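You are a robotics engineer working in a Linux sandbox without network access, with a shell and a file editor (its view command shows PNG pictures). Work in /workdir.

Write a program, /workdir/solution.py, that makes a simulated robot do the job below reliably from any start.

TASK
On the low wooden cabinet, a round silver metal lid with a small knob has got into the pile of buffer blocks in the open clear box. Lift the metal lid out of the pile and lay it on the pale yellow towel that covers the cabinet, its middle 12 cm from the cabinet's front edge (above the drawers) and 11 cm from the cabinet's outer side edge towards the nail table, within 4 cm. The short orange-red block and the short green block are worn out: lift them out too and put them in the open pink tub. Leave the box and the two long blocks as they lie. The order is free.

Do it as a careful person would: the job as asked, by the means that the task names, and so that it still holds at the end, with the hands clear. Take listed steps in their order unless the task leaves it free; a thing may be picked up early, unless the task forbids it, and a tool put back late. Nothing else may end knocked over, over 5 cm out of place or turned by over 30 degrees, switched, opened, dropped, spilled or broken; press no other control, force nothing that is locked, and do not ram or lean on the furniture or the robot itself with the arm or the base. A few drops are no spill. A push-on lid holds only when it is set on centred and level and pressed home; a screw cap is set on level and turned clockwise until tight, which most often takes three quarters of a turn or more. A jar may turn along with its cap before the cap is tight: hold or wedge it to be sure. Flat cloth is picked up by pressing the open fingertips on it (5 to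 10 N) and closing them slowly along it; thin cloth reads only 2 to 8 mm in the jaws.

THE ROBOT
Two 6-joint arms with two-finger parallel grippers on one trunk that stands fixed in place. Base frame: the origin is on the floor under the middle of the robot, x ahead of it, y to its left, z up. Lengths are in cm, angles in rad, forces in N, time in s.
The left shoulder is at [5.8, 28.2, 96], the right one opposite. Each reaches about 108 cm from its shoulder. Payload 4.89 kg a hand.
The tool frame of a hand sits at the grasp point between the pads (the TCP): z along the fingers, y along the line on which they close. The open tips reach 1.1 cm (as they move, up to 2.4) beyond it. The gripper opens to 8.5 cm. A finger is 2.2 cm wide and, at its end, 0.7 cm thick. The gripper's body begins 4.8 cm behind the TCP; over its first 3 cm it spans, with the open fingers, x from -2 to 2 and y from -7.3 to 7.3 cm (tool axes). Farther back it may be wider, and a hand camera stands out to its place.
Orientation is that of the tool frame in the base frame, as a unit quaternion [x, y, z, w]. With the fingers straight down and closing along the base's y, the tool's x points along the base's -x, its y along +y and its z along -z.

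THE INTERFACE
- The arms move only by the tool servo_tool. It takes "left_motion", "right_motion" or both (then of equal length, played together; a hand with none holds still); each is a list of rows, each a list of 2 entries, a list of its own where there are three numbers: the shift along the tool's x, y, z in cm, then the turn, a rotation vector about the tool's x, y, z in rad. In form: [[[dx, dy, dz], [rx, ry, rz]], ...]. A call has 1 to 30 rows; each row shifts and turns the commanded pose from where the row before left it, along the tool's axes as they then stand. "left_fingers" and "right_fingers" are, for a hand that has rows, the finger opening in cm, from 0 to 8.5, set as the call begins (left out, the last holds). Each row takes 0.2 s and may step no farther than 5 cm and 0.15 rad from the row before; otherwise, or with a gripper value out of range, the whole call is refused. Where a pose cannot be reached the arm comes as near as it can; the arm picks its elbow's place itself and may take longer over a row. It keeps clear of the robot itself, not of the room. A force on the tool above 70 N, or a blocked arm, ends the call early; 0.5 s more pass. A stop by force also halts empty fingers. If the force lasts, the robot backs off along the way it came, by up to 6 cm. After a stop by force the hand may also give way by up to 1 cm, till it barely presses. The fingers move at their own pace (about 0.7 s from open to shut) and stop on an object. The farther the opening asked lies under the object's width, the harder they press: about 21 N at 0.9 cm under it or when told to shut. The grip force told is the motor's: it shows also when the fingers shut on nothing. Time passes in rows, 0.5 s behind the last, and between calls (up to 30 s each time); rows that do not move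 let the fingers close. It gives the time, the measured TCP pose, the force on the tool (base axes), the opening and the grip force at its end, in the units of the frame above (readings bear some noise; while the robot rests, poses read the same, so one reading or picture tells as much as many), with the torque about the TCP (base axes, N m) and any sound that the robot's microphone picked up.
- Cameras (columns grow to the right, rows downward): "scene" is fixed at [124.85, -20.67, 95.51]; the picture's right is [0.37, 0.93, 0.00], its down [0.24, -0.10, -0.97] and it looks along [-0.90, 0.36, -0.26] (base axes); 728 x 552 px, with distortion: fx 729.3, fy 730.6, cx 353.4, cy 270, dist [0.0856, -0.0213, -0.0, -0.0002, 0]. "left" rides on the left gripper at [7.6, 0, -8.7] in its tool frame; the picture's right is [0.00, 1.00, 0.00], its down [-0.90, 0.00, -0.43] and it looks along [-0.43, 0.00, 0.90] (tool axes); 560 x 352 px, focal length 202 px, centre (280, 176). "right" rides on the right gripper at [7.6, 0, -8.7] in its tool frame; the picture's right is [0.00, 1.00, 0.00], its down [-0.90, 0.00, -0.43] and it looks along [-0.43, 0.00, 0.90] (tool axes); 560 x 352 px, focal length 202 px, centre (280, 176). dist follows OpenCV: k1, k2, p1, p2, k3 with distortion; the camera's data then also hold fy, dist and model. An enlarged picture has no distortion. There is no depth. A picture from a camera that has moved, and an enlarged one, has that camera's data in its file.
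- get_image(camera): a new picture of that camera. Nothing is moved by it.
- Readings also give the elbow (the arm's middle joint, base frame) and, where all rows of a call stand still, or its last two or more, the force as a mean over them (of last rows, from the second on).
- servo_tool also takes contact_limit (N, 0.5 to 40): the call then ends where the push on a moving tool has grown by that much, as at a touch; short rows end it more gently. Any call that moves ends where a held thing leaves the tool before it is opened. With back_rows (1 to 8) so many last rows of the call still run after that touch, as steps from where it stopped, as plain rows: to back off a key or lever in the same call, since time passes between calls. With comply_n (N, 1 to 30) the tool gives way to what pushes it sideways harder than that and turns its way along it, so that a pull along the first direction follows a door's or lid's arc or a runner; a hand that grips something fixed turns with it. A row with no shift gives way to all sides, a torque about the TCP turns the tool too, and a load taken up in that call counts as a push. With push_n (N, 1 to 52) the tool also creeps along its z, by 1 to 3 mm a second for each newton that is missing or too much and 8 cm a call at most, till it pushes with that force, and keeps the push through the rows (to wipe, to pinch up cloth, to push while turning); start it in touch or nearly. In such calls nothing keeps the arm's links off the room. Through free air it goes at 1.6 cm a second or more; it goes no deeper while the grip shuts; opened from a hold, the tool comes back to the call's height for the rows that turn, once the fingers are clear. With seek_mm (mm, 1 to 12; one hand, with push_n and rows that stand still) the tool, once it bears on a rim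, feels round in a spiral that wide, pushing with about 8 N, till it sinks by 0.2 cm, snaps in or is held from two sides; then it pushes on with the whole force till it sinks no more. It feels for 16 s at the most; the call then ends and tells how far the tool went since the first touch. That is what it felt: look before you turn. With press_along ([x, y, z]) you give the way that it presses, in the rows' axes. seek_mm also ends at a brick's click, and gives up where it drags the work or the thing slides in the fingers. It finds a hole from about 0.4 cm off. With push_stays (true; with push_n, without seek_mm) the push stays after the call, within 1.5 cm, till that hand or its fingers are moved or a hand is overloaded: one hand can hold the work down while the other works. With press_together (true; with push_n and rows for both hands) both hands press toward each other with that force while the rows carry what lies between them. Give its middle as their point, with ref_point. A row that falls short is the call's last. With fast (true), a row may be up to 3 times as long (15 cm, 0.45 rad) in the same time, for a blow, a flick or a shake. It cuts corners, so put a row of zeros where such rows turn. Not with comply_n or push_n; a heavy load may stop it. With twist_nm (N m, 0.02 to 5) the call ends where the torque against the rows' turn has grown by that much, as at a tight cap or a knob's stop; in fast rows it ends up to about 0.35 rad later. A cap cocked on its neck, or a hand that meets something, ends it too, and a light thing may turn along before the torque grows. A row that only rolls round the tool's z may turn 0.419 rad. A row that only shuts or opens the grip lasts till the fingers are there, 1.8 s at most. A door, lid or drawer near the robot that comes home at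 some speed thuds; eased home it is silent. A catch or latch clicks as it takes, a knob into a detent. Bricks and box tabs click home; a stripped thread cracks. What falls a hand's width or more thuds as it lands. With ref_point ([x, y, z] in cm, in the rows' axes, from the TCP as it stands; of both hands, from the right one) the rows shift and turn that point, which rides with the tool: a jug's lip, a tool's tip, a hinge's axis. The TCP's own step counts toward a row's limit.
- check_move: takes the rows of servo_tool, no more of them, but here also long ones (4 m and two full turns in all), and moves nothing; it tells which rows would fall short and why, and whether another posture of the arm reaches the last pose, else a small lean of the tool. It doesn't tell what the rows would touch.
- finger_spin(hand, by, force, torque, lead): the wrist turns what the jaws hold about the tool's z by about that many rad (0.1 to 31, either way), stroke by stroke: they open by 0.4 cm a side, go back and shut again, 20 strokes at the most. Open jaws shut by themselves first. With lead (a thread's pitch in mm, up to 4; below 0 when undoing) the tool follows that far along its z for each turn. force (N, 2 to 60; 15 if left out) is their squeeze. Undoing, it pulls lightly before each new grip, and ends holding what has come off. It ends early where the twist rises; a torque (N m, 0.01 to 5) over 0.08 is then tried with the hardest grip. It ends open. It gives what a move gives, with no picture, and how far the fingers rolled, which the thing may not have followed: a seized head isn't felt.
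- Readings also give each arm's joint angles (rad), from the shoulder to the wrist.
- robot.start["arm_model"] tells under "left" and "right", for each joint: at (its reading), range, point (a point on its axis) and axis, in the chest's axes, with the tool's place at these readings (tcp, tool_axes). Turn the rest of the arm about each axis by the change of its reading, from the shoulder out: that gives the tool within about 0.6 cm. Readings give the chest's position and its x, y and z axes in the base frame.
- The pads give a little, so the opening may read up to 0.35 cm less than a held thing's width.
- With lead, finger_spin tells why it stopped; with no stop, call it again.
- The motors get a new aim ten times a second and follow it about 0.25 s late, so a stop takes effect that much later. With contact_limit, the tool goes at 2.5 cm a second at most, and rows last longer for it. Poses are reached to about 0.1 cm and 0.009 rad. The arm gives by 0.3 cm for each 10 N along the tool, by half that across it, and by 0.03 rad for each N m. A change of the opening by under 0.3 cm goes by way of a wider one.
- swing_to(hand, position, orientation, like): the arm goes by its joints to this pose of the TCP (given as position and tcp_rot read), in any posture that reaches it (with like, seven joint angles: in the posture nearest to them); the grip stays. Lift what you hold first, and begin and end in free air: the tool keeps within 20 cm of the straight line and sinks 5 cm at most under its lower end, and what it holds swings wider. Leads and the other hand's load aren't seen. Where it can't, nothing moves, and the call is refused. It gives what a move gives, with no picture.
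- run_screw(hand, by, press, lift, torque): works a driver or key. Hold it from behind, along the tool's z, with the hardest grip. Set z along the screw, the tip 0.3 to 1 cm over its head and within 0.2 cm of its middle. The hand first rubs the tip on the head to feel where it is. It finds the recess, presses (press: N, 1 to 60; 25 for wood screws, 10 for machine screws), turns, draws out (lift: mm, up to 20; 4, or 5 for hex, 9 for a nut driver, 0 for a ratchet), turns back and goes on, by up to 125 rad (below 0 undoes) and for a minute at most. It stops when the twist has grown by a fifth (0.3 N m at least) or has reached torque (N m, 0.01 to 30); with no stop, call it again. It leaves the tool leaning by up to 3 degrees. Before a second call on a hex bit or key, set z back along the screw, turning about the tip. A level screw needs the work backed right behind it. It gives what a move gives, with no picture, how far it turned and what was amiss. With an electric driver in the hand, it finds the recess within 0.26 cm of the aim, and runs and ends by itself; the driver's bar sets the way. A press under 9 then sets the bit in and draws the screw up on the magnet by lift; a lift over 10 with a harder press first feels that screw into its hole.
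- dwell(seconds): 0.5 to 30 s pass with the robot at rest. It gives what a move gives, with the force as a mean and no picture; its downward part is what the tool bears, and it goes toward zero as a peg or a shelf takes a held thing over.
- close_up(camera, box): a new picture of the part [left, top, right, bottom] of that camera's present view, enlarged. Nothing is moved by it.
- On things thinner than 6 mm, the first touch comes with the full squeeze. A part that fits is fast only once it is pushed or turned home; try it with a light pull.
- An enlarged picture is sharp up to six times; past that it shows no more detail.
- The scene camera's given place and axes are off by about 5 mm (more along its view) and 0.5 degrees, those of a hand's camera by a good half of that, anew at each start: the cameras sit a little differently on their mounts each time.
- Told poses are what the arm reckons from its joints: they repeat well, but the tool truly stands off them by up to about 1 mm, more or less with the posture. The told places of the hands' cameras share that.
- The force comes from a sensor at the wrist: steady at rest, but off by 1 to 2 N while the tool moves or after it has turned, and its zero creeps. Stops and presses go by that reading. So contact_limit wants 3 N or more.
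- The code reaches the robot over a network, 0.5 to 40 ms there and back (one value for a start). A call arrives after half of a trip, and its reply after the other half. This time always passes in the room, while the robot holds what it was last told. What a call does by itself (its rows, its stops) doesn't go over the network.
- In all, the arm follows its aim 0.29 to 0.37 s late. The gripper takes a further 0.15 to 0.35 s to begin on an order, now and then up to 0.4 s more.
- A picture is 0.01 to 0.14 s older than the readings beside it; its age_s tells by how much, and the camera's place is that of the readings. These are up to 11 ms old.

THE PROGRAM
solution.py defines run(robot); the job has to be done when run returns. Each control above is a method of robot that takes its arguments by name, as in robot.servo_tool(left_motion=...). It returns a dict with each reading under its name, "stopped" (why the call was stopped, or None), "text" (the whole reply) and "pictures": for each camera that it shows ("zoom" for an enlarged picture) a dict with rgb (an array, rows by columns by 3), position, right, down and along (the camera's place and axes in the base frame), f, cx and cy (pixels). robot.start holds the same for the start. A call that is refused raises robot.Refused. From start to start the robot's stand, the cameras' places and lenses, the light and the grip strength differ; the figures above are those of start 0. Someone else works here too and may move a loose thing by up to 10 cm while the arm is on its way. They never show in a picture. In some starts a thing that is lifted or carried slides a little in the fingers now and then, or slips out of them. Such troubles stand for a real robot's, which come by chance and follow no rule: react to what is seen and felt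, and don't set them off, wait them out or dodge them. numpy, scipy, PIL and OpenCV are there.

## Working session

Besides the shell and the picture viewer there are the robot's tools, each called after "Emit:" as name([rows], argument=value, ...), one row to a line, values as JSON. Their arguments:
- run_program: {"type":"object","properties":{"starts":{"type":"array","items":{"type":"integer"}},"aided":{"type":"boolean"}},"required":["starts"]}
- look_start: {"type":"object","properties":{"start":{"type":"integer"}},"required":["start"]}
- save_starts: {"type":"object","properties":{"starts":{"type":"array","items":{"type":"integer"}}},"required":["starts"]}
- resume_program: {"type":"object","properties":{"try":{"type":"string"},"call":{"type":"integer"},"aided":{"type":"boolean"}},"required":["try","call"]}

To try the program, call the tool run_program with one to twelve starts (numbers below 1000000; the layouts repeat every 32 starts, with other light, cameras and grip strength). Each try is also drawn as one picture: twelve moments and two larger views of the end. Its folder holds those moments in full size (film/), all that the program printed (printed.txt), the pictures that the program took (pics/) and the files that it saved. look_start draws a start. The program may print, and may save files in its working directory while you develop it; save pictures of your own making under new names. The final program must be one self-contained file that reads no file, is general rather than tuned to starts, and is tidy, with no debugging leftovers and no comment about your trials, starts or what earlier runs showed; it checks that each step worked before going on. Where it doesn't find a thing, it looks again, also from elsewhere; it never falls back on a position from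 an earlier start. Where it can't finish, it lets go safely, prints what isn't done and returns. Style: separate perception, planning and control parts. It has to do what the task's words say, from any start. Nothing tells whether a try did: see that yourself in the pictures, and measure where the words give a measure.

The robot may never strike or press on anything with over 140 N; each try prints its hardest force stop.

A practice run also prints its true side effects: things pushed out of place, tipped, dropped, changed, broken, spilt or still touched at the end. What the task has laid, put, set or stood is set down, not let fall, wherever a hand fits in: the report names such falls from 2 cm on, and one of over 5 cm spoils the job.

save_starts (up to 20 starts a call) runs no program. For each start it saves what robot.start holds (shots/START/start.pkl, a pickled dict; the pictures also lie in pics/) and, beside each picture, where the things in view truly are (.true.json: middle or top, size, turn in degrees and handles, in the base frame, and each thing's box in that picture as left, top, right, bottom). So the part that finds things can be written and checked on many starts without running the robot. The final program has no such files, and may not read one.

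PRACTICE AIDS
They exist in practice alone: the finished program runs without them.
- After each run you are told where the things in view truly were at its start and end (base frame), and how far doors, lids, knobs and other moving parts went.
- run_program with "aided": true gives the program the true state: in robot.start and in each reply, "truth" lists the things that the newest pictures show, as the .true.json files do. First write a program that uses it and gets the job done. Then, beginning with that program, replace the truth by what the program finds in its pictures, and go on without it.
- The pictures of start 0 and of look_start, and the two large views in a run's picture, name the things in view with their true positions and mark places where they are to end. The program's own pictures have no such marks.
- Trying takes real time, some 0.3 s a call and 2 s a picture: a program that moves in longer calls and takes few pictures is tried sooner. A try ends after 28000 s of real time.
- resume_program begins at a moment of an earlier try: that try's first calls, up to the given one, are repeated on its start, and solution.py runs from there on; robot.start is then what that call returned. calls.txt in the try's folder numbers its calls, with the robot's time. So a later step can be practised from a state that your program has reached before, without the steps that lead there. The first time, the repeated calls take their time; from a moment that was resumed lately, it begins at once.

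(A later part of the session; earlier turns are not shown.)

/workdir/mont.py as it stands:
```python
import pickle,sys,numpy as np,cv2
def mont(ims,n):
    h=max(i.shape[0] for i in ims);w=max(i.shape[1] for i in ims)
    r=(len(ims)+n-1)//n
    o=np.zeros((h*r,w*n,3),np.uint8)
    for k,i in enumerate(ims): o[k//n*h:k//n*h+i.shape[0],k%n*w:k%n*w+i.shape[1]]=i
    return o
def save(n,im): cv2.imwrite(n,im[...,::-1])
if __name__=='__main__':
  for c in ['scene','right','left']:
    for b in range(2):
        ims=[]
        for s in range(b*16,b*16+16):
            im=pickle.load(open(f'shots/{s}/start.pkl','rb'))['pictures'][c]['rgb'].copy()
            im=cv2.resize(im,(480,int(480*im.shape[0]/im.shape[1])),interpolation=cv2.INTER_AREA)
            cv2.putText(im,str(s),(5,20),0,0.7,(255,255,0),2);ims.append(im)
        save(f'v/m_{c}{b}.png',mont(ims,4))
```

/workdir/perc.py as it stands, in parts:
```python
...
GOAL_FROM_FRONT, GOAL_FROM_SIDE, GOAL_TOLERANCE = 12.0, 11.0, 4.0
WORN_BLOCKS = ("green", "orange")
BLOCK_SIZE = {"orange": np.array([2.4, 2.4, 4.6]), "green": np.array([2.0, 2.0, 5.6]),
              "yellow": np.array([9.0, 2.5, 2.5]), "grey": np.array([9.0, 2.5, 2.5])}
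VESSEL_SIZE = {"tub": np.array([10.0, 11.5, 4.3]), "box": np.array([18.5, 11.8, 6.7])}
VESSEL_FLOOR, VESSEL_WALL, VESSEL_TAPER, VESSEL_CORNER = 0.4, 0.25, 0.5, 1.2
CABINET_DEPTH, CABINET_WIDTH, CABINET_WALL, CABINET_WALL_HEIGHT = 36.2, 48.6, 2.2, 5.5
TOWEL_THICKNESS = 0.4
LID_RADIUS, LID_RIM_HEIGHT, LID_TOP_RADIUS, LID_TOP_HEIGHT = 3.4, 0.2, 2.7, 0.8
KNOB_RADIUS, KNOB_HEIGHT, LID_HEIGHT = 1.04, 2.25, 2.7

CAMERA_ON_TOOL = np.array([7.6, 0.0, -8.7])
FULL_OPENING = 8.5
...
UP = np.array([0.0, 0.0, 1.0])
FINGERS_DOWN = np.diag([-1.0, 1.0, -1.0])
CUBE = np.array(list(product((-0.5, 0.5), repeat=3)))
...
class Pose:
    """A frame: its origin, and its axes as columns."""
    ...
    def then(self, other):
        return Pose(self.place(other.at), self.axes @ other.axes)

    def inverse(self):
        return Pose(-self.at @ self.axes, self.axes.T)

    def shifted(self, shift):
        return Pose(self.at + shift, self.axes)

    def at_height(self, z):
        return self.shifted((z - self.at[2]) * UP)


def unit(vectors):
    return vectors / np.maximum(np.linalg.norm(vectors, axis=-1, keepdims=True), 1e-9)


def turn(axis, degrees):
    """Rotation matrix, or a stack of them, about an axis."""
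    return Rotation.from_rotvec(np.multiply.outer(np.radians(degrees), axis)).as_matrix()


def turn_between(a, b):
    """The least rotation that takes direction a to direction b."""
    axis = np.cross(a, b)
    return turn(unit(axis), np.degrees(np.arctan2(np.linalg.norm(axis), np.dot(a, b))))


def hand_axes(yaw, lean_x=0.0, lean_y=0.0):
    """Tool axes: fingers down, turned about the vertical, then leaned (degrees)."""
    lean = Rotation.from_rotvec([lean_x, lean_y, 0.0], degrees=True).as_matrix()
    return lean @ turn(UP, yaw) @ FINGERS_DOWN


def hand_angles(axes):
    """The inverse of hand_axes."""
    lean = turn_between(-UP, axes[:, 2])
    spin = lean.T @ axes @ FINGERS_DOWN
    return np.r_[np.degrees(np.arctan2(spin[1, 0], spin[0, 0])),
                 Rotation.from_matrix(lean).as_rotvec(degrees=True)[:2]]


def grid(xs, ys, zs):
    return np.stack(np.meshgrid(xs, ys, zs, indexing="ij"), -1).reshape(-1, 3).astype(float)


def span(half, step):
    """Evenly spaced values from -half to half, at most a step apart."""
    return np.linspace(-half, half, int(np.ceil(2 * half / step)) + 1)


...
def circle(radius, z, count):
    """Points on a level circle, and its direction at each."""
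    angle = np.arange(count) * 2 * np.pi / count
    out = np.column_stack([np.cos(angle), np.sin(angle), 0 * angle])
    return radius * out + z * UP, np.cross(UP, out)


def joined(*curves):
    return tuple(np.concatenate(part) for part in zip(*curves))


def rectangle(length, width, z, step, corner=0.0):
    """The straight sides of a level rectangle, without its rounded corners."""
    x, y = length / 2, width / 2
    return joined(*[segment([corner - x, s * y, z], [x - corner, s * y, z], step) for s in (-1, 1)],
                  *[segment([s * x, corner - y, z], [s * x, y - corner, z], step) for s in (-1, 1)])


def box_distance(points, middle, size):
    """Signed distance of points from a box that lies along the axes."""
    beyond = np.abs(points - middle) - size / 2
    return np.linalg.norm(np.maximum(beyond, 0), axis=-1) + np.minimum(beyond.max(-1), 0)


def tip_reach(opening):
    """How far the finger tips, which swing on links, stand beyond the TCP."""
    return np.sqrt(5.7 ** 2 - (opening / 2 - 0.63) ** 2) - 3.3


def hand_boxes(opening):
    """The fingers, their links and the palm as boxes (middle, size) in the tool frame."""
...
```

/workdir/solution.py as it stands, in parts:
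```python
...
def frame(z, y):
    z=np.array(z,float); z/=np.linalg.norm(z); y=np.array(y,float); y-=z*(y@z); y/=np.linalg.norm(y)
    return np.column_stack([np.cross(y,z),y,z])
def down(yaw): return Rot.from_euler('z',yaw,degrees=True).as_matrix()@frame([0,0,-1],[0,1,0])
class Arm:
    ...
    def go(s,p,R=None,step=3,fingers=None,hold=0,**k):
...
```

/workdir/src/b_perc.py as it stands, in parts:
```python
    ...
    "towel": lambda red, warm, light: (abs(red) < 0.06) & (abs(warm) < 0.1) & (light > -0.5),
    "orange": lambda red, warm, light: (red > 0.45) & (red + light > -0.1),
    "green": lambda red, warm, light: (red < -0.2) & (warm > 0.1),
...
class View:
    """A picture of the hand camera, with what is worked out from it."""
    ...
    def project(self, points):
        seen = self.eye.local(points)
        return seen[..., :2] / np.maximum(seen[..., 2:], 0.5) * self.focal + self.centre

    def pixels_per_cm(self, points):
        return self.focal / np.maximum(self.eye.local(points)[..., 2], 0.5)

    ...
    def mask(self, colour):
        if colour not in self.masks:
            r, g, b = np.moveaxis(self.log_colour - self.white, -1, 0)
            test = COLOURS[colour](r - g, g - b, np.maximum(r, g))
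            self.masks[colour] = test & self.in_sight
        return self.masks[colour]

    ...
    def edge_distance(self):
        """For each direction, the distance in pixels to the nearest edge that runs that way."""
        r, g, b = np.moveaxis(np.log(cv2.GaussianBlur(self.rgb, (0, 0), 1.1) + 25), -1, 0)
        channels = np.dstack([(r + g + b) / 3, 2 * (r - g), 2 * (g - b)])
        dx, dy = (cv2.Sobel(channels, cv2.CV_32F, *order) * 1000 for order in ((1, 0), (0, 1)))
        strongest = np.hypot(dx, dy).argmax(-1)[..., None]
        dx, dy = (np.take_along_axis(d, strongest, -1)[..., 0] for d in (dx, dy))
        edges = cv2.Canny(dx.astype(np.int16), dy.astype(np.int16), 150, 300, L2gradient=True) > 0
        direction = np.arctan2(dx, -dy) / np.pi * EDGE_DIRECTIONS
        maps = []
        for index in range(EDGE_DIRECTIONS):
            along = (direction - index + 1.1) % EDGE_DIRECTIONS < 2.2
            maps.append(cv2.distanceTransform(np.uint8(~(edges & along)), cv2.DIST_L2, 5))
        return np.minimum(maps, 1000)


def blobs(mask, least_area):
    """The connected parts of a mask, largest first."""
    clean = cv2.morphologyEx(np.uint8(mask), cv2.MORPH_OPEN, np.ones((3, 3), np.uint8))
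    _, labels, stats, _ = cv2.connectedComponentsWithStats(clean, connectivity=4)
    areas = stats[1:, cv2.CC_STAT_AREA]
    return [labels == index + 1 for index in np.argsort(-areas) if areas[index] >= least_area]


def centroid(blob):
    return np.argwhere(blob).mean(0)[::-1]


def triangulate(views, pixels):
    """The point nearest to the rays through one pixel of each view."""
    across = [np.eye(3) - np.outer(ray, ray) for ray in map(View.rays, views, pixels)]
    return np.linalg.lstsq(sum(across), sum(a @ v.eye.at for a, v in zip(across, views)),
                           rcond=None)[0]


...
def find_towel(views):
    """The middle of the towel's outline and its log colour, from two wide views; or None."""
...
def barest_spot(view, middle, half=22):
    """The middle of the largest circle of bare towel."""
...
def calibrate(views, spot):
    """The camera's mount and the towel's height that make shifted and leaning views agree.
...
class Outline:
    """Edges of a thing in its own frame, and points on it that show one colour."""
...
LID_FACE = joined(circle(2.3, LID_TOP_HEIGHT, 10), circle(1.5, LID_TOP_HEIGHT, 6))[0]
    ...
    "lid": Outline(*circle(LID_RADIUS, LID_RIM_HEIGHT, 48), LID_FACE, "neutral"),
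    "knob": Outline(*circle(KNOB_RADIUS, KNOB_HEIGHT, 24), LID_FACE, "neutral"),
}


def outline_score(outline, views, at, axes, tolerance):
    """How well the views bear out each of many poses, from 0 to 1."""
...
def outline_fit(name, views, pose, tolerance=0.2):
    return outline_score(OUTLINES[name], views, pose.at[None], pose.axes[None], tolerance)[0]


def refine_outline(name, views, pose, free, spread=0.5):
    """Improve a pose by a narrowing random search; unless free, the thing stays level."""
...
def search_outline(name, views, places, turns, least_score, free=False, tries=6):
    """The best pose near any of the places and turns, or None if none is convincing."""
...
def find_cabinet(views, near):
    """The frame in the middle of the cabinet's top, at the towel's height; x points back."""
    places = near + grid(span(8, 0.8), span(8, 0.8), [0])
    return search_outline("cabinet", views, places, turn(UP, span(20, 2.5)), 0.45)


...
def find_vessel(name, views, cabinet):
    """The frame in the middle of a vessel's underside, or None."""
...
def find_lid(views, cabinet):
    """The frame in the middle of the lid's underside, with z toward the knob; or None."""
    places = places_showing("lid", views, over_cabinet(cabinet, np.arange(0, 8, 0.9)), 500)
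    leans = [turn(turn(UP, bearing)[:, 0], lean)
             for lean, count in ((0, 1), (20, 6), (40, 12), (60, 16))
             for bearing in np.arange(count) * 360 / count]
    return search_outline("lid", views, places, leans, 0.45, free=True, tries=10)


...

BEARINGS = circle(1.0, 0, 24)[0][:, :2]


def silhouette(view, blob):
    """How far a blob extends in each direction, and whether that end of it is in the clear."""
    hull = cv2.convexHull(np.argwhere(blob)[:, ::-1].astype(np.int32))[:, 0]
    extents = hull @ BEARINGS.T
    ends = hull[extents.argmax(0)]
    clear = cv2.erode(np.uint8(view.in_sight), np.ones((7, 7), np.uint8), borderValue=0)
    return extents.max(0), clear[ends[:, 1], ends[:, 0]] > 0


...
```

```bash
cd /workdir; python3 - <<'E'
s=open('src/a_head.py').read()
s=s.replace("3.4, 0.2, 2.7, 0.8","3.42, 0.4, 2.68, 0.65").replace("1.04, 2.25, 2.7","1.0, 2.3, 2.7")
open('src/a_head.py','w').write(s)
s=open('src/b_perc.py').read()
s=s.replace("(red > 0.45) & (red + light > -0.1)","(red > 0.45) & (red > 0.2 - 0.53 * light) & (light > -1.5)")
s=s.replace("150, 300, L2","200, 420, L2")
s=s.replace('''    "knob": Outline(*circle(KNOB_RADIUS, KNOB_HEIGHT, 24), LID_FACE, "neutral"),
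''','''    "knob": Outline(*circle(KNOB_RADIUS, KNOB_HEIGHT, 24), LID_FACE, "neutral"),
    "lid and knob": Outline(*joined(circle(LID_RADIUS, LID_RIM_HEIGHT, 48),
                                    circle(LID_TOP_RADIUS, LID_TOP_HEIGHT, 24),
                                    circle(KNOB_RADIUS, KNOB_HEIGHT, 24)), LID_FACE, "neutral"),
''')
s=s.replace('''    return search_outline("lid", views, places, leans, 0.45, free=True, tries=10)
''','''    pose = search_outline("lid", views, places, leans, 0.45, free=True, tries=10)
    if pose is None:
        return None
    upright = refine_outline("lid and knob", views, pose, free=True, spread=0.15)
    if outline_fit("knob", views, upright) > 0.55 * outline_fit("lid", views, upright):
        return upright
    return pose.then(Pose(LID_RIM_HEIGHT * UP, turn([1, 0, 0], 180)))
''')
a=s.index('def silhouette')
s=s[:a]+'''def sight_block(name, view):
    """A block's blob in a view, or None: its middle, how far it extends in each direction,
    and whether that end of it is in the clear."""
    found = blobs(view.mask(name), 40)
    if not found:
        return None
    hull = cv2.convexHull(np.argwhere(found[0])[:, ::-1].astype(np.int32))[:, 0]
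    extents = hull @ BEARINGS.T
    ends = hull[extents.argmax(0)]
    others = np.uint8(np.any([view.mask(colour) for colour in WORN_BLOCKS if colour != name], 0))
    others = cv2.morphologyEx(others, cv2.MORPH_OPEN, np.ones((3, 3), np.uint8)) > 0
    clear = cv2.erode(np.uint8(view.in_sight & ~others), np.ones((9, 9), np.uint8), borderValue=0)
    return Sighting(view, centroid(found[0]), extents.max(0), clear[ends[:, 1], ends[:, 0]] > 0)


def block_gaps(name, pose, sightings):
    """By how much the block's outline at a pose stands beyond its blobs, in cm."""
    rounding = 0.15
    corners = pose.place(CUBE * (BLOCK_SIZE[name] - 2 * rounding))
    gaps = []
    for sighting in sightings:
        gap = (sighting.view.project(corners) @ BEARINGS.T).max(0) - sighting.extents
        gap = gap / sighting.view.pixels_per_cm(pose.at) + rounding
        gaps.append(np.where(sighting.clear, gap, np.minimum(gap, 0)))
    return np.concatenate(gaps)


def refine_block(name, pose, sightings, may_lean):
    """The cost and pose of the best fit; the block may be partly hidden, but its blobs
    may not stick out of it."""
    def moved(values):
        turned = Rotation.from_rotvec(values[3:] if may_lean else values[3] * UP)
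        return Pose(pose.at + values[:3], turned.as_matrix() @ pose.axes)

    def errors(values):
        gaps = block_gaps(name, moved(values), sightings)
        return np.where(gaps > 0, 0.07 * np.sqrt(np.log1p((gaps / 0.07) ** 2)), gaps)

    fit = least_squares(errors, np.zeros(6 if may_lean else 4), loss="soft_l1", f_scale=0.2,
                        max_nfev=30)
    return fit.cost * (1.8 if may_lean else 1.0), moved(fit.x)


def find_block(name, views, cabinet):
    """The frame in the middle of a short block, with z along it; or None."""
    sightings = list(filter(None, (sight_block(name, view) for view in views)))
    if len(sightings) < 2:
        return None
    middle = triangulate([s.view for s in sightings], [s.middle for s in sightings])
    postures = [(0, yaw) for yaw in range(0, 90, 30)] + [(90, yaw) for yaw in range(0, 180, 30)]
    postures += [(lean, yaw) for lean in (25, 65) for yaw in range(0, 360, 60)]
    fits = [refine_block(name, Pose(middle, turn(UP, yaw) @ turn([0, 1, 0], lean)), sightings,
                         may_lean=lean % 90 != 0) for lean, yaw in postures]
    _, pose = min(fits, key=lambda fit: fit[0])
    agrees = np.median(abs(block_gaps(name, pose, sightings))) < 0.15
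    return pose if agrees and 0 < cabinet.local(pose.at)[2] < 10 else None


# ---- All things together --------------------------------------------------------------

THINGS = ("tub", "box", "yellow", "grey", "lid") + WORN_BLOCKS


def find_thing(name, views, cabinet):
    if name == "lid":
        return find_lid(views, cabinet)
    if name in VESSEL_SIZE:
        return find_vessel(name, views, cabinet)
    return (find_block if name in WORN_BLOCKS else find_long_block)(name, views, cabinet)


def confirm(name, pose, views, close_view):
    """The pose of the lid or a short block, improved by a close view; None if it has gone."""
    views = [*views, close_view]
    if name == "lid":
        if knob_is_up(pose):
            pose = refine_outline("lid and knob", [*views, close_view], pose, free=True, spread=0.15)
        return pose if outline_fit("lid", [close_view], pose, 0.3) > 0.4 else None
    sightings = [sight_block(name, view) for view in views]
    if sightings[-1] is None:
        return None
    leans = abs(pose.axes[2]).max() < 0.9999
    _, pose = refine_block(name, pose, list(filter(None, sightings)), leans)
    gaps = block_gaps(name, pose, sightings[-1:])
    return pose if np.median(abs(gaps)) < 0.2 and gaps.min() > -0.35 else None


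def knob_is_up(lid):
    return lid.axes[2, 2] > 0


'''
s=s.replace('''BEARINGS = circle(1.0, 0, 24)[0][:, :2]

''','''BEARINGS = circle(1.0, 0, 24)[0][:, :2]


@dataclass(frozen=True)
class Sighting:
    view: View
    middle: np.ndarray
    extents: np.ndarray
    clear: np.ndarray

''')
open('src/b_perc.py','w').write(s)
E
cat > src/c_plan.py <<'E'
# ======================================================================================
# Planning
# ======================================================================================

AMPLE_ROOM = 0.6        # more clearance than this earns a plan nothing
LEAST_ROOM = -0.25      # loose things may be brushed by this much when there is no other way
ROOM_MERIT = 6.0        # worth of a cm of clearance
WRIST_YAW = 125         # degrees either way
WRIST_BOXES = [(CAMERA_ON_TOOL + [0, 0, -1.5], np.array([4.5, 5.0, 5.0])),
               (np.array([0, 0, -22.0]), np.array([11.0, 11.0, 16.0]))]


def box_surface(size, step=0.5):
    points = grid(*[span(side / 2, step) for side in size])
    return points[np.isclose(abs(points), size / 2).any(1)]


def vessel_surface(size):
    rings = []
    for z in np.linspace(VESSEL_FLOOR, size[2], 14):
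        inset = VESSEL_WALL + VESSEL_TAPER * (1 - z / size[2])
        half = np.r_[size[:2] / 2 - inset - VESSEL_CORNER, np.inf]
        ring = rectangle(*(size[:2] - 2 * inset), z, 0.5)[0]
        core = np.clip(ring, -half, half)
        rings.append(core + VESSEL_CORNER * unit(ring - core))
    return np.concatenate(rings + [rectangle(*size, 0.5, VESSEL_CORNER)[0]])


def cabinet_surface():
    points = grid(span(CABINET_DEPTH / 2, 0.7), span(CABINET_WIDTH / 2, 0.7),
                  np.linspace(0.5, CABINET_WALL_HEIGHT, 6))
    return points[(abs(points[:, 1]) > CABINET_WIDTH / 2 - CABINET_WALL)
                  | (points[:, 0] > CABINET_DEPTH / 2 - CABINET_WALL)]


def lid_surface():
    rings = ((LID_RADIUS, 0), (LID_RADIUS, LID_RIM_HEIGHT), (LID_TOP_RADIUS, LID_TOP_HEIGHT),
             (2.0, LID_TOP_HEIGHT), (1.3, LID_TOP_HEIGHT), (2.0, 0), (KNOB_RADIUS, KNOB_HEIGHT),
             (0.8 * KNOB_RADIUS, LID_HEIGHT))
    return joined(*[circle(radius, z, 36) for radius, z in rings])[0]


SURFACES = {"cabinet": cabinet_surface(), "lid": lid_surface(),
            **{name: box_surface(size) for name, size in BLOCK_SIZE.items()},
            **{name: vessel_surface(size) for name, size in VESSEL_SIZE.items()}}


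@dataclass(frozen=True)
class Plan:
    """A pose of the tool at which to grip or to let go."""
    tool: Pose
    width: float
    opening: float
    merit: float


def lid_goal(cabinet):
    return cabinet.place([GOAL_FROM_FRONT - CABINET_DEPTH / 2,
                          GOAL_FROM_SIDE - CABINET_WIDTH / 2, 0])


def is_over(point, vessel, scene):
    return vessel in scene and (abs(scene[vessel].local(point)) < VESSEL_SIZE[vessel] / 2)[:2].all()


def floor_under(point, scene):
    inside = any(is_over(point, vessel, scene) for vessel in VESSEL_SIZE)
    return scene["cabinet"].at[2] + VESSEL_FLOOR * inside


def is_done(name, scene):
    """Whether a thing is seen at rest where the task wants it."""
    if name not in scene:
        return False
    pose = scene[name]
    if name == "lid":
        miss = pose.at - lid_goal(scene["cabinet"])
        return np.hypot(*miss[:2]) < GOAL_TOLERANCE - 0.4 and miss[2] < 0.8 and pose.axes[2, 2] > 0.97
    foot = pose.place(SURFACES[name])[:, 2].min() - floor_under(pose.at, scene)
    return is_over(pose.at, "tub", scene) and foot < 1.0


def obstacles(scene, without, near, within=20):
    points = np.concatenate([pose.place(SURFACES[name])
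                             for name, pose in scene.items() if name != without])
    return points[np.hypot(*(points - near)[:, :2].T) < within]


def hand_room(plan, points, floor):
    """The least gap between the open hand and things around it, on its way in and at the pose."""
    room = np.inf
    local = plan.tool.local(points)
    for middle, size in hand_boxes(plan.opening) + WRIST_BOXES:
        near = local[(abs(local[:, :2] - middle[:2]) < size[:2] / 2 + 2).all(1)]
        room = min(room, box_distance(near, middle - 3 * UP, size + 6 * UP).min(initial=np.inf))
    lowest = min(plan.tool.place(middle + CUBE * size)[:, 2].min()
                 for middle, size in hand_boxes(plan.opening) + hand_boxes(plan.width) + WRIST_BOXES)
    return room if lowest > floor + 0.25 else -np.inf


def within_wrist(axes, most_lean):
    yaw, *lean = hand_angles(axes)
    return abs(yaw) <= WRIST_YAW and np.hypot(*lean) <= most_lean


def rank(plans, room_of, count=6):
    """The best few plans by their own merit and the room that they leave."""
    ranked = []
    for plan in sorted(plans, key=lambda plan: -plan.merit):
        if len(ranked) >= count and plan.merit + ROOM_MERIT * AMPLE_ROOM <= ranked[count - 1][0]:
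            break
        room = room_of(plan)
        if room > LEAST_ROOM:
            ranked.append((plan.merit + ROOM_MERIT * min(room, AMPLE_ROOM), plan))
            ranked.sort(key=lambda entry: -entry[0])
    return [plan for _, plan in ranked]


def grip_axes(approach, across):
    approach = unit(approach - across * (approach @ across))
    return np.column_stack([np.cross(across, approach), across, approach])


def grips_at(point, axes, beyond, width, merit):
    """Plans, with a wide and a narrow opening, that put the shut tips so far beyond a point."""
    tool = Pose(point + axes[:, 2] * (beyond - tip_reach(width)), axes)
    yaw, *lean = hand_angles(axes)
    merit -= abs(yaw + 45) / 400 + np.hypot(*lean) / 100
    return [Plan(tool, width, min(width + spare, FULL_OPENING), merit - cost)
            for spare, cost in ((1.7, 0.0), (0.9, 0.9))]


def block_grips(name, pose):
    size, surface = BLOCK_SIZE[name], pose.place(SURFACES[name])
    for axis, sign, pitch, roll in product(range(3), (1, -1), (0, 20, -20, 35, -35), (0, 15, -15)):
        across = sign * pose.axes[:, axis]
        if abs(across[2]) > 0.7:
            continue
        axes = grip_axes(-UP, across) @ turn([0, 1, 0], pitch) @ turn([1, 0, 0], roll)
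        if not within_wrist(axes, 42):
            continue
        face = surface[np.isclose(SURFACES[name][:, axis], size[axis] / 2)]
        offsets = [0] if axis == 2 else np.linspace(-1, 1, 5) * (size[2] / 2 - 0.8)
        for offset, beyond in product(offsets, (1.5, 1.1, 0.7, 0.3, -0.1)):
            point = pose.place(offset * UP)
            x, _, z = ((face - point) @ axes).T
            area = np.mean((abs(x) < 1.15) & (abs(z - beyond + 1.9) < 1.9)) * size.prod() / size[axis]
            lever = np.hypot(*(point - pose.at)[:2])
            if area > 1.2 and z.min() > beyond - 3.5:
                merit = 0.5 * min(area, 4.5) - 0.3 * lever - abs(roll) / 15 - abs(pitch) / 50
                yield from grips_at(point, axes, beyond, size[axis], merit)


def knob_grips(pose):
    for spin, pitch in product(range(0, 360, 15), (0, 15, -15, 30, -30)):
        normal = pose.axes[:, 2]
        level = unit(np.cross(normal, UP)) if normal[2] < 0.99 else pose.axes[:, 0]
        across = turn(normal, spin) @ level
        axes = grip_axes(-normal, across) @ turn([0, 1, 0], pitch)
        if within_wrist(axes, 50):
            lean = np.radians(abs(pitch))
            beyond = (KNOB_HEIGHT - LID_TOP_HEIGHT - 0.45 - 1.1 * np.sin(lean)) / np.cos(lean)
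            yield from grips_at(pose.place(KNOB_HEIGHT * UP), axes, beyond, 2 * KNOB_RADIUS,
                                -2 * abs(across[2]) - abs(pitch) / 15)


def rim_grips(pose):
    """For a lid on its back: across its rim."""
    for spin, pitch in product(range(0, 360, 15), range(-60, 61, 15)):
        normal = pose.axes[:, 2]
        level = unit(np.cross(normal, UP)) if normal[2] > -0.99 else pose.axes[:, 0]
        across = turn(normal, spin) @ level
        axes = grip_axes(-UP, across) @ turn([0, 1, 0], pitch)
        if within_wrist(axes, 62):
            yield from grips_at(pose.place(LID_RIM_HEIGHT / 2 * UP), axes, 0.8, 2 * LID_RADIUS,
                                -2 * abs(across[2]))


def plan_grips(name, scene):
    """Ways to grip a thing, best first."""
    pose = scene[name]
    if name == "lid":
        plans = knob_grips(pose) if knob_is_up(pose) else rim_grips(pose)
    else:
        plans = block_grips(name, pose)
    points, floor = obstacles(scene, name, pose.at), floor_under(pose.at, scene)
    return rank(plans, lambda plan: hand_room(plan, points, floor))


@dataclass(frozen=True)
class Load:
    """A thing in the hand: its pose in the tool frame and the opening that it keeps."""
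    name: str
    pose: Pose
    width: float

    @property
    def points(self):
        return self.pose.place(SURFACES[self.name])

    def level_axes(self, yaw):
        """Tool axes at which the thing would rest flat."""
        if self.name == "lid":
            up = self.pose.axes[:, 2] * -np.sign(self.pose.axes[2, 2])
        else:
            up = min((sign * axis for axis in self.pose.axes.T for sign in (1, -1)),
                     key=lambda axis: axis[2])
        return hand_axes(yaw) @ turn_between(up, -UP)

    def hang(self, axes):
        """How far the thing reaches under the TCP."""
        return -(self.points @ axes[2]).min()

    def room(self, tool, points):
        """The least level gap between the thing and points around it."""
        pose = tool.then(self.pose)
        if self.name == "lid":
            return np.hypot(*(points - pose.at)[:, :2].T).min(initial=np.inf) - LID_RADIUS
        beside = pose.local(points * [1, 1, 0] + pose.at[2] * UP)
        return box_distance(beside, 0, BLOCK_SIZE[self.name]).min(initial=np.inf)


def load_after_grip(name, pose, tool, width):
    """How a thing sits in the hand once the pads have centred and squared it."""
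    held = tool.inverse().then(pose)
    if name != "lid":
        across = max((sign * axis for axis in held.axes.T for sign in (1, -1)),
                     key=lambda axis: axis[1])
        held = Pose(held.at, turn_between(across, [0, 1, 0]) @ held.axes)
    return Load(name, Pose(held.at * [1, 0, 1], held.axes), width)


def goal_spots(name, scene):
    """Where a thing may be put, as (point, hand yaw, merit)."""
    if name == "lid":
        return [(lid_goal(scene["cabinet"]) + shift, yaw, -0.5 * np.linalg.norm(shift) - abs(yaw) / 200)
                for shift in grid(span(3, 0.5), span(3, 0.5), [0]) for yaw in range(-90, 91, 45)
                if np.linalg.norm(shift) < GOAL_TOLERANCE - 0.8]
    tub = scene["tub"]
    tub_yaw = np.degrees(np.arctan2(tub.axes[1, 0], tub.axes[0, 0]))
    yaws = [((tub_yaw + turned + 180) % 360 - 180, 0.0 if turned % 180 == 90 else 0.4)
            for turned in range(0, 360, 45)]
    return [(tub.place([x, y, VESSEL_FLOOR]), yaw,
             -0.3 * np.hypot(x, abs(y) - 2.1) - 0.01 * y - cost - abs(yaw + 45) / 400)
            for x, y in product(span(2.1, 0.7), span(2.8, 0.7)) for yaw, cost in yaws]


def spare_spots(scene, near):
    """Places on the towel for a thing that cannot go where it belongs."""
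    points = scene["cabinet"].place(grid(span(10, 2), span(16, 2), [0]))
    return [(point, yaw, -0.05 * np.hypot(*(point - near)[:2])) for point in points
            for yaw in (0, -90) if not any(is_over(point, vessel, scene) for vessel in VESSEL_SIZE)]


def plan_releases(load, spots, scene):
    """Ways to set the load down at one of the spots, best first."""
    plans = []
    for point, yaw, merit in spots:
        axes = load.level_axes(yaw)
        if within_wrist(axes, 62):
            tool = Pose(point - axes @ load.pose.at, axes).at_height(point[2] + load.hang(axes))
            plans.append(Plan(tool, load.width, min(load.width + 1.3, FULL_OPENING), merit))

    def room_of(plan):
        points = everything[np.hypot(*(everything - plan.tool.at)[:, :2].T) < 20]
        load_room = load.room(plan.tool, points)
        if load_room < 0.2:
            return -np.inf
        return min(load_room - 0.3, hand_room(plan, points, floor_under(plan.tool.at, scene) - 0.2))

    everything = obstacles(scene, load.name, scene["cabinet"].at, np.inf)
    return rank(plans, room_of)


def clear_height(scene, without):
    """A level over the tops of all things on the cabinet."""
    tops = obstacles(scene, without, scene["cabinet"].at, np.inf)[:, 2]
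    return max(tops.max(), scene["cabinet"].at[2] + VESSEL_SIZE["box"][2]) + 1.4


def stand_off(tool, height):
    """The pose back along the fingers, by 4 cm at least, at which the tips are over a height."""
    rise = height + 3.0 - tool.at[2]
    return tool.shifted(-tool.axes[:, 2] * max(4.0, rise / -tool.axes[2, 2]))


E
cat > src/d_ctrl.py <<'E'
# ======================================================================================
# Control
# ======================================================================================

STILL = [[0.0, 0.0, 0.0], [0.0, 0.0, 0.0]]
MOST_ROWS = 30
MOST_TURN = 0.13


class Arm:
    """Moves one hand through poses given in the base frame."""

    def __init__(self, robot, side):
        self.robot, self.side, self.reading = robot, side, robot.start

    @property
    def pose(self):
        return Pose(np.array(self.reading[f"{self.side}_position"], float),
                    Rotation.from_quat(self.reading[f"{self.side}_tcp_rot"]).as_matrix())

    @property
    def opening(self):
        return self.reading[f"{self.side}_grip_width"]

    def rows(self, poses, step, most_turn=MOST_TURN):
        """Rows along straight lines through the poses; the wrist never takes the far way round."""
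        rows, last = [], self.pose
        for goal in poses:
            start, first, final = last, hand_angles(last.axes), hand_angles(goal.axes)
            swing = np.radians(abs(final[0] - first[0]) + np.hypot(*(final - first)[1:]))
            count = int(np.ceil(max(np.linalg.norm(goal.at - start.at) / step, swing / most_turn, 1)))
            for share in np.arange(1, count + 1) / count:
                pose = Pose(start.at + share * (goal.at - start.at),
                            hand_axes(*(first + share * (final - first))))
                row = last.inverse().then(pose)
                rows.append([row.at.tolist(), Rotation.from_matrix(row.axes).as_rotvec().tolist()])
                last = pose
        return rows

    def servo(self, rows, opening=None, **options):
        """Play rows; whether they ran to their end."""
        if opening is not None:
            options[f"{self.side}_fingers"] = float(opening)
        for first in range(0, len(rows), MOST_ROWS):
            motion = {f"{self.side}_motion": rows[first:first + MOST_ROWS]}
            self.reading = self.robot.servo_tool(**motion, **options)
            if self.reading["stopped"]:
                return False
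        return True

    def move(self, *poses, step=3.5, opening=None):
        """Go through free air; whether the hand got there."""
        self.servo(self.rows(poses, step) + [STILL] * 2, opening)
        return np.linalg.norm(self.pose.at - poses[-1].at) < 0.6

    def feel(self, pose, step):
        """Go slowly toward a pose and stop at a touch; whether there was one."""
        return not self.servo(self.rows([pose], step), contact_limit=4.0)

    def set_fingers(self, opening):
        self.servo([STILL] * 3, opening)

    def can_reach(self, *poses):
        reply = self.robot.check_move(**{f"{self.side}_motion": self.rows(poses, 15.0, 0.6)})
        return "fall short" not in reply["text"]


class Eye:
    """Takes views with the camera on an arm's hand."""

    def __init__(self, robot, arm):
        self.robot, self.arm = robot, arm
        self.mount, self.white = np.zeros(6), None
        self.lens = View(robot.start["pictures"][arm.side], self.mount, None, [])
        self.lens_tool = arm.pose

    def look(self, at=None, radius=None, load=None):
        """The whole view, or the part of it that shows a ball about a point, enlarged."""
        tool = self.arm.pose
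        if at is None:
            picture = self.robot.get_image(camera=self.arm.side)["pictures"][self.arm.side]
        else:
            point, size = self.lens_tool.place(tool.local(at)), self.lens.size
            half = size * np.clip(radius * self.lens.pixels_per_cm(point) / size[1], 0.1, 0.5)
            middle = np.clip(self.lens.project(point), half, size - half)
            box = np.rint(np.r_[middle - half, middle + half]).astype(int).tolist()
            picture = self.robot.close_up(camera=self.arm.side, box=box)["pictures"]["zoom"]
        hidden = [middle + CUBE * size for middle, size in hand_boxes(self.arm.opening)[:-1]]
        hidden += [load.points] if load else []
        return View(picture, self.mount, self.white, [tool.place(points) for points in hidden])


# ======================================================================================
# The job
# ======================================================================================

LEFT_HAND_REST = np.array([45.0, 45.0, 104.0])
LOOKOUT_HEIGHT = 98.0
# Pairs of places before the robot from which the hand searches for the cabinet.
LOOKOUTS = (((58, -20), (58, 4)), ((72, 4), (72, -20)), ((48, -45), (48, -22)), ((45, 0), (45, 20)))
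# Hand angles, distance from the towel and sideways shift of the calibrating views.
CALIBRATION_VIEWS = (((0, 0, 0), 19, (0, 0)), ((0, 0, 0), 26, (-5, 16)), ((0, -22, 0), 19, (0, 0)),
                     ((0, 0, -32), 20, (0, 0)), ((-80, 32, 0), 20, (0, 0)), ((-100, 0, 0), 22, (-8, 0)))
# Places of the TCP in the cabinet's frame, and the hand's yaw: the usual round and two others.
SURVEYS = ((((-3, -10, 29), 0), ((-5, 13, 28), 0), ((2, 6, 25), -90)),
           (((-10, 6, 24), -90), ((3, -10, 25), -90), ((-9, -6, 26), -45), ((2, 2, 27), 0)),
           (((-8, 2, 22), 0), ((0, 10, 22), -45), ((0, -12, 24), -45)))
MOST_ATTEMPTS = 6


class Stuck(Exception):
    """The job cannot go on."""


class Job:
    def __init__(self, robot):
        self.arm, self.other_arm = Arm(robot, "right"), Arm(robot, "left")
        self.eye = Eye(robot, self.arm)
        self.scene, self.views, self.load = {}, [], None

    def remaining(self):
        return [name for name in ("lid",) + WORN_BLOCKS if not is_done(name, self.scene)]

    def work(self):
        self.park_other_arm()
        self.locate_cabinet(self.calibrate_camera(*self.search_towel()))
        attempts = dict.fromkeys(("lid",) + WORN_BLOCKS, 0)
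        self.survey(self.views)
        while True:
            names = [name for name in self.remaining() if attempts[name] < MOST_ATTEMPTS
                     and name in self.scene and (name == "lid" or "tub" in self.scene)]
            if not names:
                return
            name = min(names, key=lambda name: attempts[name] // 2)
            attempts[name] += 1
            if self.pick_up(name):
                self.deliver()
            self.withdraw()
            self.survey()

    # ---- Looking ----------------------------------------------------------------------

    def park_other_arm(self):
        pose = self.other_arm.pose
        if not self.other_arm.move(pose.at_height(LEFT_HAND_REST[2]), Pose(LEFT_HAND_REST, pose.axes)):
            raise Stuck("the left hand could not be moved out of the way")

    def search_towel(self):
        """The towel's middle, and a bare spot on it."""
        self.arm.move(self.arm.pose.at_height(LOOKOUT_HEIGHT), opening=FULL_OPENING)
        for places in LOOKOUTS:
            views = []
            for place in places:
                self.arm.move(Pose(np.r_[place, LOOKOUT_HEIGHT], FINGERS_DOWN))
                views.append(self.eye.look())
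            towel = find_towel(views)
            if towel is not None:
                middle, views[0].white = towel
                self.eye.white = views[0].white
                return middle, barest_spot(views[0], middle)
        raise Stuck("the towel on the cabinet was not found")

    def calibrate_camera(self, middle, spot):
        """Find how the camera sits on the hand; gives the towel's middle at its true height."""
        for farther in (0, 4):
            views = []
            for angles, distance, shift in CALIBRATION_VIEWS:
                aim = Pose(spot + np.r_[shift, 0], hand_axes(*angles))
                self.arm.move(Pose(aim.place([-3, 0, -distance - farther]), aim.axes))
                views.append(self.eye.look(spot, 14))
            result = calibrate(views, spot)
            if result is not None:
                self.eye.mount, height = result
                return np.r_[middle[:2], height]
        raise Stuck("the hand camera could not be calibrated on the towel")

    def look_round(self, frame, stations):
        views = []
        for place, yaw in stations:
            self.arm.move(frame.then(Pose(np.array(place, float), hand_axes(yaw))), opening=FULL_OPENING)
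            below = self.arm.pose.place([2, 0, place[2]])
            views.append(self.eye.look(frame.place([-4, 0, 0]) if yaw == 0 else below, 20))
        return views

    def locate_cabinet(self, near):
        for stations in SURVEYS:
            self.views = self.look_round(Pose(near, np.eye(3)), stations)
            cabinet = find_cabinet(self.views, near)
            if cabinet is not None:
                self.scene["cabinet"] = cabinet
                return
        raise Stuck("the cabinet's edges were not found")

    def survey(self, views=None):
        """Find all things anew, looking from elsewhere for those that do not show."""
        cabinet, found, self.views = self.scene["cabinet"], {}, {}
        for stations in SURVEYS:
            views = views or self.look_round(cabinet, stations)
            for name in THINGS:
                pose = None if name in found else find_thing(name, views, cabinet)
                if pose is not None:
                    found[name], self.views[name] = pose, views
            if all(name in found for name in THINGS if name not in ("yellow", "grey")):
                break
            views = None
        self.scene = {"cabinet": cabinet, **found}

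    def check_tub(self):
        """With a load in hand, look whether the tub is still in its place; note where it is now."""
        above = self.arm.pose
        views = [self.eye.look(load=self.load)]
        if "tub" in self.scene and outline_fit("tub", views, self.scene["tub"]) > 0.5:
            return True
        cabinet = self.scene["cabinet"]
        for place in ((-4, -8, 0), (-4, 6, 0), (6, -2, 0)):
            self.arm.move(Pose(cabinet.place(place), self.load.level_axes(0)).at_height(above.at[2] + 2),
                          step=2.0)
            views = [*views[-1:], self.eye.look(load=self.load)]
            tub = find_vessel("tub", views, cabinet)
            if tub is not None or not self.still_holds():
                self.scene.update({"tub": tub} if tub else {})
                break
        return False

    # ---- Handling ---------------------------------------------------------------------

    def still_holds(self):
        if self.load and self.arm.opening < self.load.width - 0.9:
            print(f"{LABELS[self.load.name]} slipped out of the fingers")
            self.load = None
        return self.load is not None

    def first_in_reach(self, plans, way_in):
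        return next((plan for plan in plans[:12] if self.arm.can_reach(way_in(plan), plan.tool)), None)

    def pick_up(self, name):
        """Grip a thing and lift it clear; whether it is in the hand."""
        seen, height = self.scene[name], clear_height(self.scene, None)
        plan = self.first_in_reach(plan_grips(name, self.scene),
                                   lambda plan: stand_off(plan.tool, height))
        if plan is None:
            print(f"no free grip on {LABELS[name]}")
            return False
        ready = stand_off(plan.tool, height)
        if not self.arm.move(ready.shifted(3 * UP), ready, opening=plan.opening):
            return False
        pose = confirm(name, seen, self.views[name], self.eye.look(seen.at, 6.5))
        if pose is None:
            print(f"{LABELS[name]} is no longer where it was seen")
            return False
        grip = pose.then(seen.inverse()).then(plan.tool)
        self.arm.move(stand_off(grip, height))
        if self.arm.feel(grip, 0.5) and np.linalg.norm(self.arm.pose.at - grip.at) > 0.5:
            print(f"the fingers met something on their way to {LABELS[name]}")
            return False
        self.arm.set_fingers(0)
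        if abs(self.arm.opening - plan.width) > 0.6:
            print(f"the grip on {LABELS[name]} missed")
            self.arm.set_fingers(min(max(plan.opening, self.arm.opening + 1), FULL_OPENING))
            return False
        self.load = load_after_grip(name, pose, self.arm.pose, self.arm.opening)
        del self.scene[name]
        lifted = self.arm.pose.at_height(self.carrying_height(self.arm.pose.axes))
        self.arm.move(lifted, step=1.2)
        return self.still_holds()

    def carrying_height(self, axes):
        return clear_height(self.scene, None) + max(self.load.hang(axes), 3.0)

    def carry_over(self, spots):
        """Bring the load over the best of the spots; the plan for letting go there, or None."""
        height = self.carrying_height(self.arm.pose.axes)

        def above(plan):
            return plan.tool.at_height(max(height, self.carrying_height(plan.tool.axes)))

        plan = self.first_in_reach(plan_releases(self.load, spots, self.scene), above)
        arrived = plan is not None and self.arm.move(above(plan), step=2.0)
        return plan if self.still_holds() and arrived else None

    def deliver(self):
        """Carry the load to where it belongs and set it down."""
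        for _ in range(4):
            plan = self.still_holds() and self.carry_over(goal_spots(self.load.name, self.scene))
            if not plan or (self.check_tub() and self.set_down(plan)):
                return

    def set_down(self, plan):
        """Lower the load and let go; if it comes to bear too high up, lift it again instead."""
        above = self.arm.pose
        # The towel slides when it is pressed, so nothing is pushed down on it.
        press = 0.7 if is_over(plan.tool.at, "tub", self.scene) else -0.08
        touched = (self.arm.feel(plan.tool.shifted(0.8 * UP), 0.5)
                   or self.arm.feel(plan.tool.shifted(-press * UP), 0.15))
        if not self.still_holds():
            return False
        if touched and self.arm.pose.at[2] > plan.tool.at[2] + 1.6:
            print(f"{LABELS[self.load.name]} met something on its way down")
            self.arm.move(above, step=1.5)
            return False
        self.arm.set_fingers(plan.opening)
        self.load = None
        return True

    def withdraw(self):
        """Set down whatever is still held, and take the hand up out of everything."""
        for _ in range(3):
            plan = self.still_holds() and self.carry_over(spare_spots(self.scene, self.arm.pose.at))
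            if plan:
                self.set_down(plan)
        if self.still_holds():
            raise Stuck(f"no place was found to set {LABELS[self.load.name]} down")
        if "cabinet" in self.scene and self.arm.pose.at[2] < self.scene["cabinet"].at[2] + 18:
            out = stand_off(self.arm.pose, clear_height(self.scene, None) - 2)
            self.arm.move(out, out.at_height(max(out.at[2], self.scene["cabinet"].at[2] + 18)), step=2.0)


LABELS = {"lid": "the metal lid", "orange": "the orange-red block", "green": "the green block"}


def run(robot):
    job = Job(robot)
    for step in (job.work, job.withdraw):
        try:
            step()
        except (Stuck, robot.Refused) as trouble:
            print(f"cannot go on: {trouble}")
    for name in job.remaining():
        place = "at its place on the towel" if name == "lid" else "in the pink tub"
        print(f"not done: {LABELS[name]} was not seen {place}")
    if not job.remaining():
        print("done: the lid lies at its place on the towel and both short blocks are in the tub")
E
cat > src/z_debug.py <<'E'


# ---------------- practice harness (never part of the final program) ----------------
import builtins, pickle, time, traceback
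def print(*a):
    with open('log.txt','a') as f: builtins.print(*a,file=f)
np.set_printoptions(precision=2,suppress=True,linewidth=200)
TN={'lid':'plug','tub':'pink tub','box':'clear tool box',**{c:c+' buffer block' for c in BLOCK_SIZE}}
class Spy:
    def __init__(s,r): s.r=r; s.start=r.start; s.Refused=r.Refused; s.T={}; s.shots=[]; s.last=r.start; s.n=0; s.job=None; s.surveys=[]
    def __getattr__(s,n):
        def f(**k):
            o=getattr(s.r,n)(**k); s.n+=1
            if o.get('pictures'):
                for t in o.get('truth') or []: s.T[t['name']]=t
            if n=='servo_tool':
                s.last=o; ex=[l[:110] for l in o['text'].split('\n') if not l.startswith(('left','right','chest','time'))]
                print(f"  #{s.n} t={o['time_s']}",o['right_position'],hand_angles(Rotation.from_quat(o['right_tcp_rot']).as_matrix()).round(),o['right_contact_force'],o['right_grip_width'],'feel' if 'contact_limit' in k else '',*ex)
            if n=='check_move' and 'every' not in o['text']: print('  check',o['text'][:150])
            return o
        return f
def err(spy,n,p):
    t=spy.T.get(TN.get(n)); off={'lid':1.35,'tub':2.1,'box':3.3}.get(n,0)
    return f"{n} {p.place([0,0,off])} t{np.degrees(np.arccos(np.clip(p.axes[2,2],-1,1))):.0f}"+(f" err {p.place([0,0,off])-t['centre']} t{t['tilt']}" if t else '')
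_run=run
def run(robot):
    spy=Spy(robot)
    def wrap(cls,name,after):
        old=getattr(cls,name)
        def new(self,*a,**k):
            o=old(self,*a,**k); after(self,o,*a); return o
        setattr(cls,name,new)
    def rec(v): return dict(rgb=v.rgb.astype(np.uint8),position=v.told.at,right=v.told.axes[:,0],down=v.told.axes[:,1],along=v.told.axes[:,2],f=v.focal,cx=v.centre[0],cy=v.centre[1])
    def looked(e,v,*a):
        v.index=len(spy.shots); spy.shots.append(dict(pic=rec(v),mount=e.mount,white=e.white,hidden=v.hidden,truth=dict(spy.T),who=traceback.extract_stack()[-3].name,call=spy.n))
    wrap(Eye,'look',looked)
    wrap(Job,'look_round',lambda j,vs,*a: spy.surveys.append([v.index for v in vs]))
    def sv(j,o,*a):
        spy.cab=(j.scene['cabinet'].at,j.scene['cabinet'].axes)
        print('SURVEY goal',lid_goal(j.scene['cabinet']),'missing',[n for n in THINGS if n not in j.scene],' | '.join(err(spy,n,p) for n,p in j.scene.items() if n in ('lid','green','orange','tub')))
    wrap(Job,'survey',sv)
    wrap(Job,'first_in_reach',lambda j,p,pl,w: print('PLAN',len(pl),p and (p.tool.at,hand_angles(p.tool.axes).round(),float(p.width),float(p.opening),round(float(p.merit),2))))
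    wrap(Job,'check_tub',lambda j,o: print('TUB',o))
    g=globals(); oc=g['confirm']
    def conf(n,*a):
        p=oc(n,*a); print('CONFIRM',p and err(spy,n,p)); return p
    g['confirm']=conf
    if 'inject' in g: g['inject'](spy)
    t0=time.process_time()
    try: _run(spy)
    except Exception: print(traceback.format_exc()); raise
    finally:
        print('cpu',round(time.process_time()-t0,1)); pickle.dump(dict(shots=spy.shots,surveys=spy.surveys,cab=spy.__dict__.get('cab')),open('rec.pkl','wb'))
E
cat > build.sh <<'E'
#!/bin/bash
cd /workdir; cat src/a_head.py src/b_perc.py src/c_plan.py src/d_ctrl.py > perc.py; cat perc.py "$@" > solution.py; python3 -c "import solution"
E
chmod +x build.sh; ./build.sh src/z_debug.py; python3 t1.py | grep -v -E "light|towel" | head -6
```

```text
   cab [-0.12  0.13  0.03] 0.78 1.0s | tub [-0.03  0.04  0.03] y0 t0 0.73 0.4s | box [-0.05  0.11  0.03] y-0 t0 0.60 0.6s | yellow [-0.03  0.05 -0.02] y-1 t0 0.88 0.2s
   grey [-0.13 -0.38 -0.02] y-4 t0 0.62 0.2s | lid [-0.01  0.08  0.07] y0 t37 0.89 1.1s | orange [-0.05  0.17 -0.  ] y90 t0 0.00 0.5s | green [-0.06  0.06  0.09] y-0 t0 0.00 0.4s
   cab [-0.02  0.05  0.03] 0.74 0.9s | tub [0.08 0.04 0.03] y0 t0 0.74 0.4s | box [0.09 0.04 0.03] y0 t0 0.60 0.6s | yellow [ 0.08  0.06 -0.02] y-0 t0 0.86 0.1s
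   grey [ 0.02 -0.4  -0.02] y-2 t0 0.61 0.2s | lid [ 0.04 -0.02  0.17] y-1 t38 0.83 1.1s | orange [0.09 0.07 0.14] y-0 t0 0.00 0.5s | green [ 0.07 -0.04  0.32] y0 t0 0.00 0.4s
   cab [-0.18 -0.05  0.09] 0.82 0.9s | tub [-0.04 -0.05  0.09] y0 t0 0.87 0.4s | box [-0.02 -0.01  0.09] y-0 t0 0.63 0.6s | yellow [-0.1   0.02  0.04] y-1 t0 0.88 0.1s
   grey [-0.16 -0.08  0.04] y1 t0 0.67 0.2s | lid [-0.06 -0.05  0.29] y-6 t37 0.89 1.1s | orange [-0.04  0.02  0.19] y90 t0 0.00 0.5s | green [-0.07 -0.1   0.41] y-1 t0 0.00 0.4s
```

Emit:
run_program(starts=[4], aided=true)

```text
start 4: the program ran to its end; ended at 163 s after 92 calls; force stops 0; side effects: none; picture: runs/007_start4/film.png
truly, at the start (base frame, cm): plug middle [75.2, 18.5, 66.0], turned 1.0 degrees; cream cabinet towel middle [74.2, 1.6, 59.8], its own corners [[57.7, -20.2, 59.8], [87.7, -20.5, 60.1], [89.3, 21.7, 59.8], [59.4, 22.3, 59.8]], 100% lying open; green buffer block middle [65.2, 18.3, 63.3], turned 0.0 degrees; pink tub middle [66.2, 1.9, 62.1], turned 0.0 degrees; orange buffer block middle [65.2, 14.2, 62.7], turned 0.0 degrees; first chair outer armrest middle [68.5, 48.8, 68.0], turned to -0.0 degrees (shut 0.0, open 100.0); grey buffer block middle [72.0, 17.7, 61.7], turned 1.0 degrees; clear tool box middle [70.0, 16.0, 63.3], turned 0.0 degrees; yellow buffer block middle [72.0, 14.6, 61.7], turned 0.0 degrees
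truly, at the end (base frame, cm): plug middle [69.9, -11.9, 61.4], turned 67.0 degrees; cream cabinet towel middle [74.2, 1.6, 59.8], its own corners [[57.7, -20.2, 59.8], [87.7, -20.5, 60.1], [89.3, 21.7, 59.8], [59.4, 22.3, 59.8]], 100% lying open; green buffer block middle [66.6, -0.3, 63.2], turned 1.0 degrees; pink tub middle [66.3, 1.7, 62.1], turned 1.0 degrees; orange buffer block middle [66.5, 4.1, 62.7], turned -90.0 degrees; yellow buffer block middle [72.0, 14.5, 61.7], turned 0.0 degrees; clear tool box middle [70.0, 15.9, 63.3], turned 0.0 degrees; grey buffer block middle [72.0, 17.6, 61.7], turned 2.0 degrees; first cabinet top drawer middle [71.1, 1.3, 49.8], slid to 0.0 (shut 0.0, open 26.0); first chair outer armrest middle [68.5, 48.8, 68.0], turned to -0.0 degrees (shut 0.0, open 100.0)
truly, parts that move: first chair outer armrest turns from 0 (shut) to 100 (open) degrees: -0 at the start, -0 to -0 on the way, -0 at the end; first cabinet top drawer slides from 0 (shut) to 260 (open) mm: 0 at the start, 0 to 0 on the way, 0 at the end; first cabinet second drawer slides from 0 (shut) to 260 (open) mm: 0 at the start, 0 to 0 on the way, 0 at the end; first cabinet third drawer slides from 0 (shut) to 260 (open) mm: 0 at the start, 0 to 0 on the way, 0 at the end
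```

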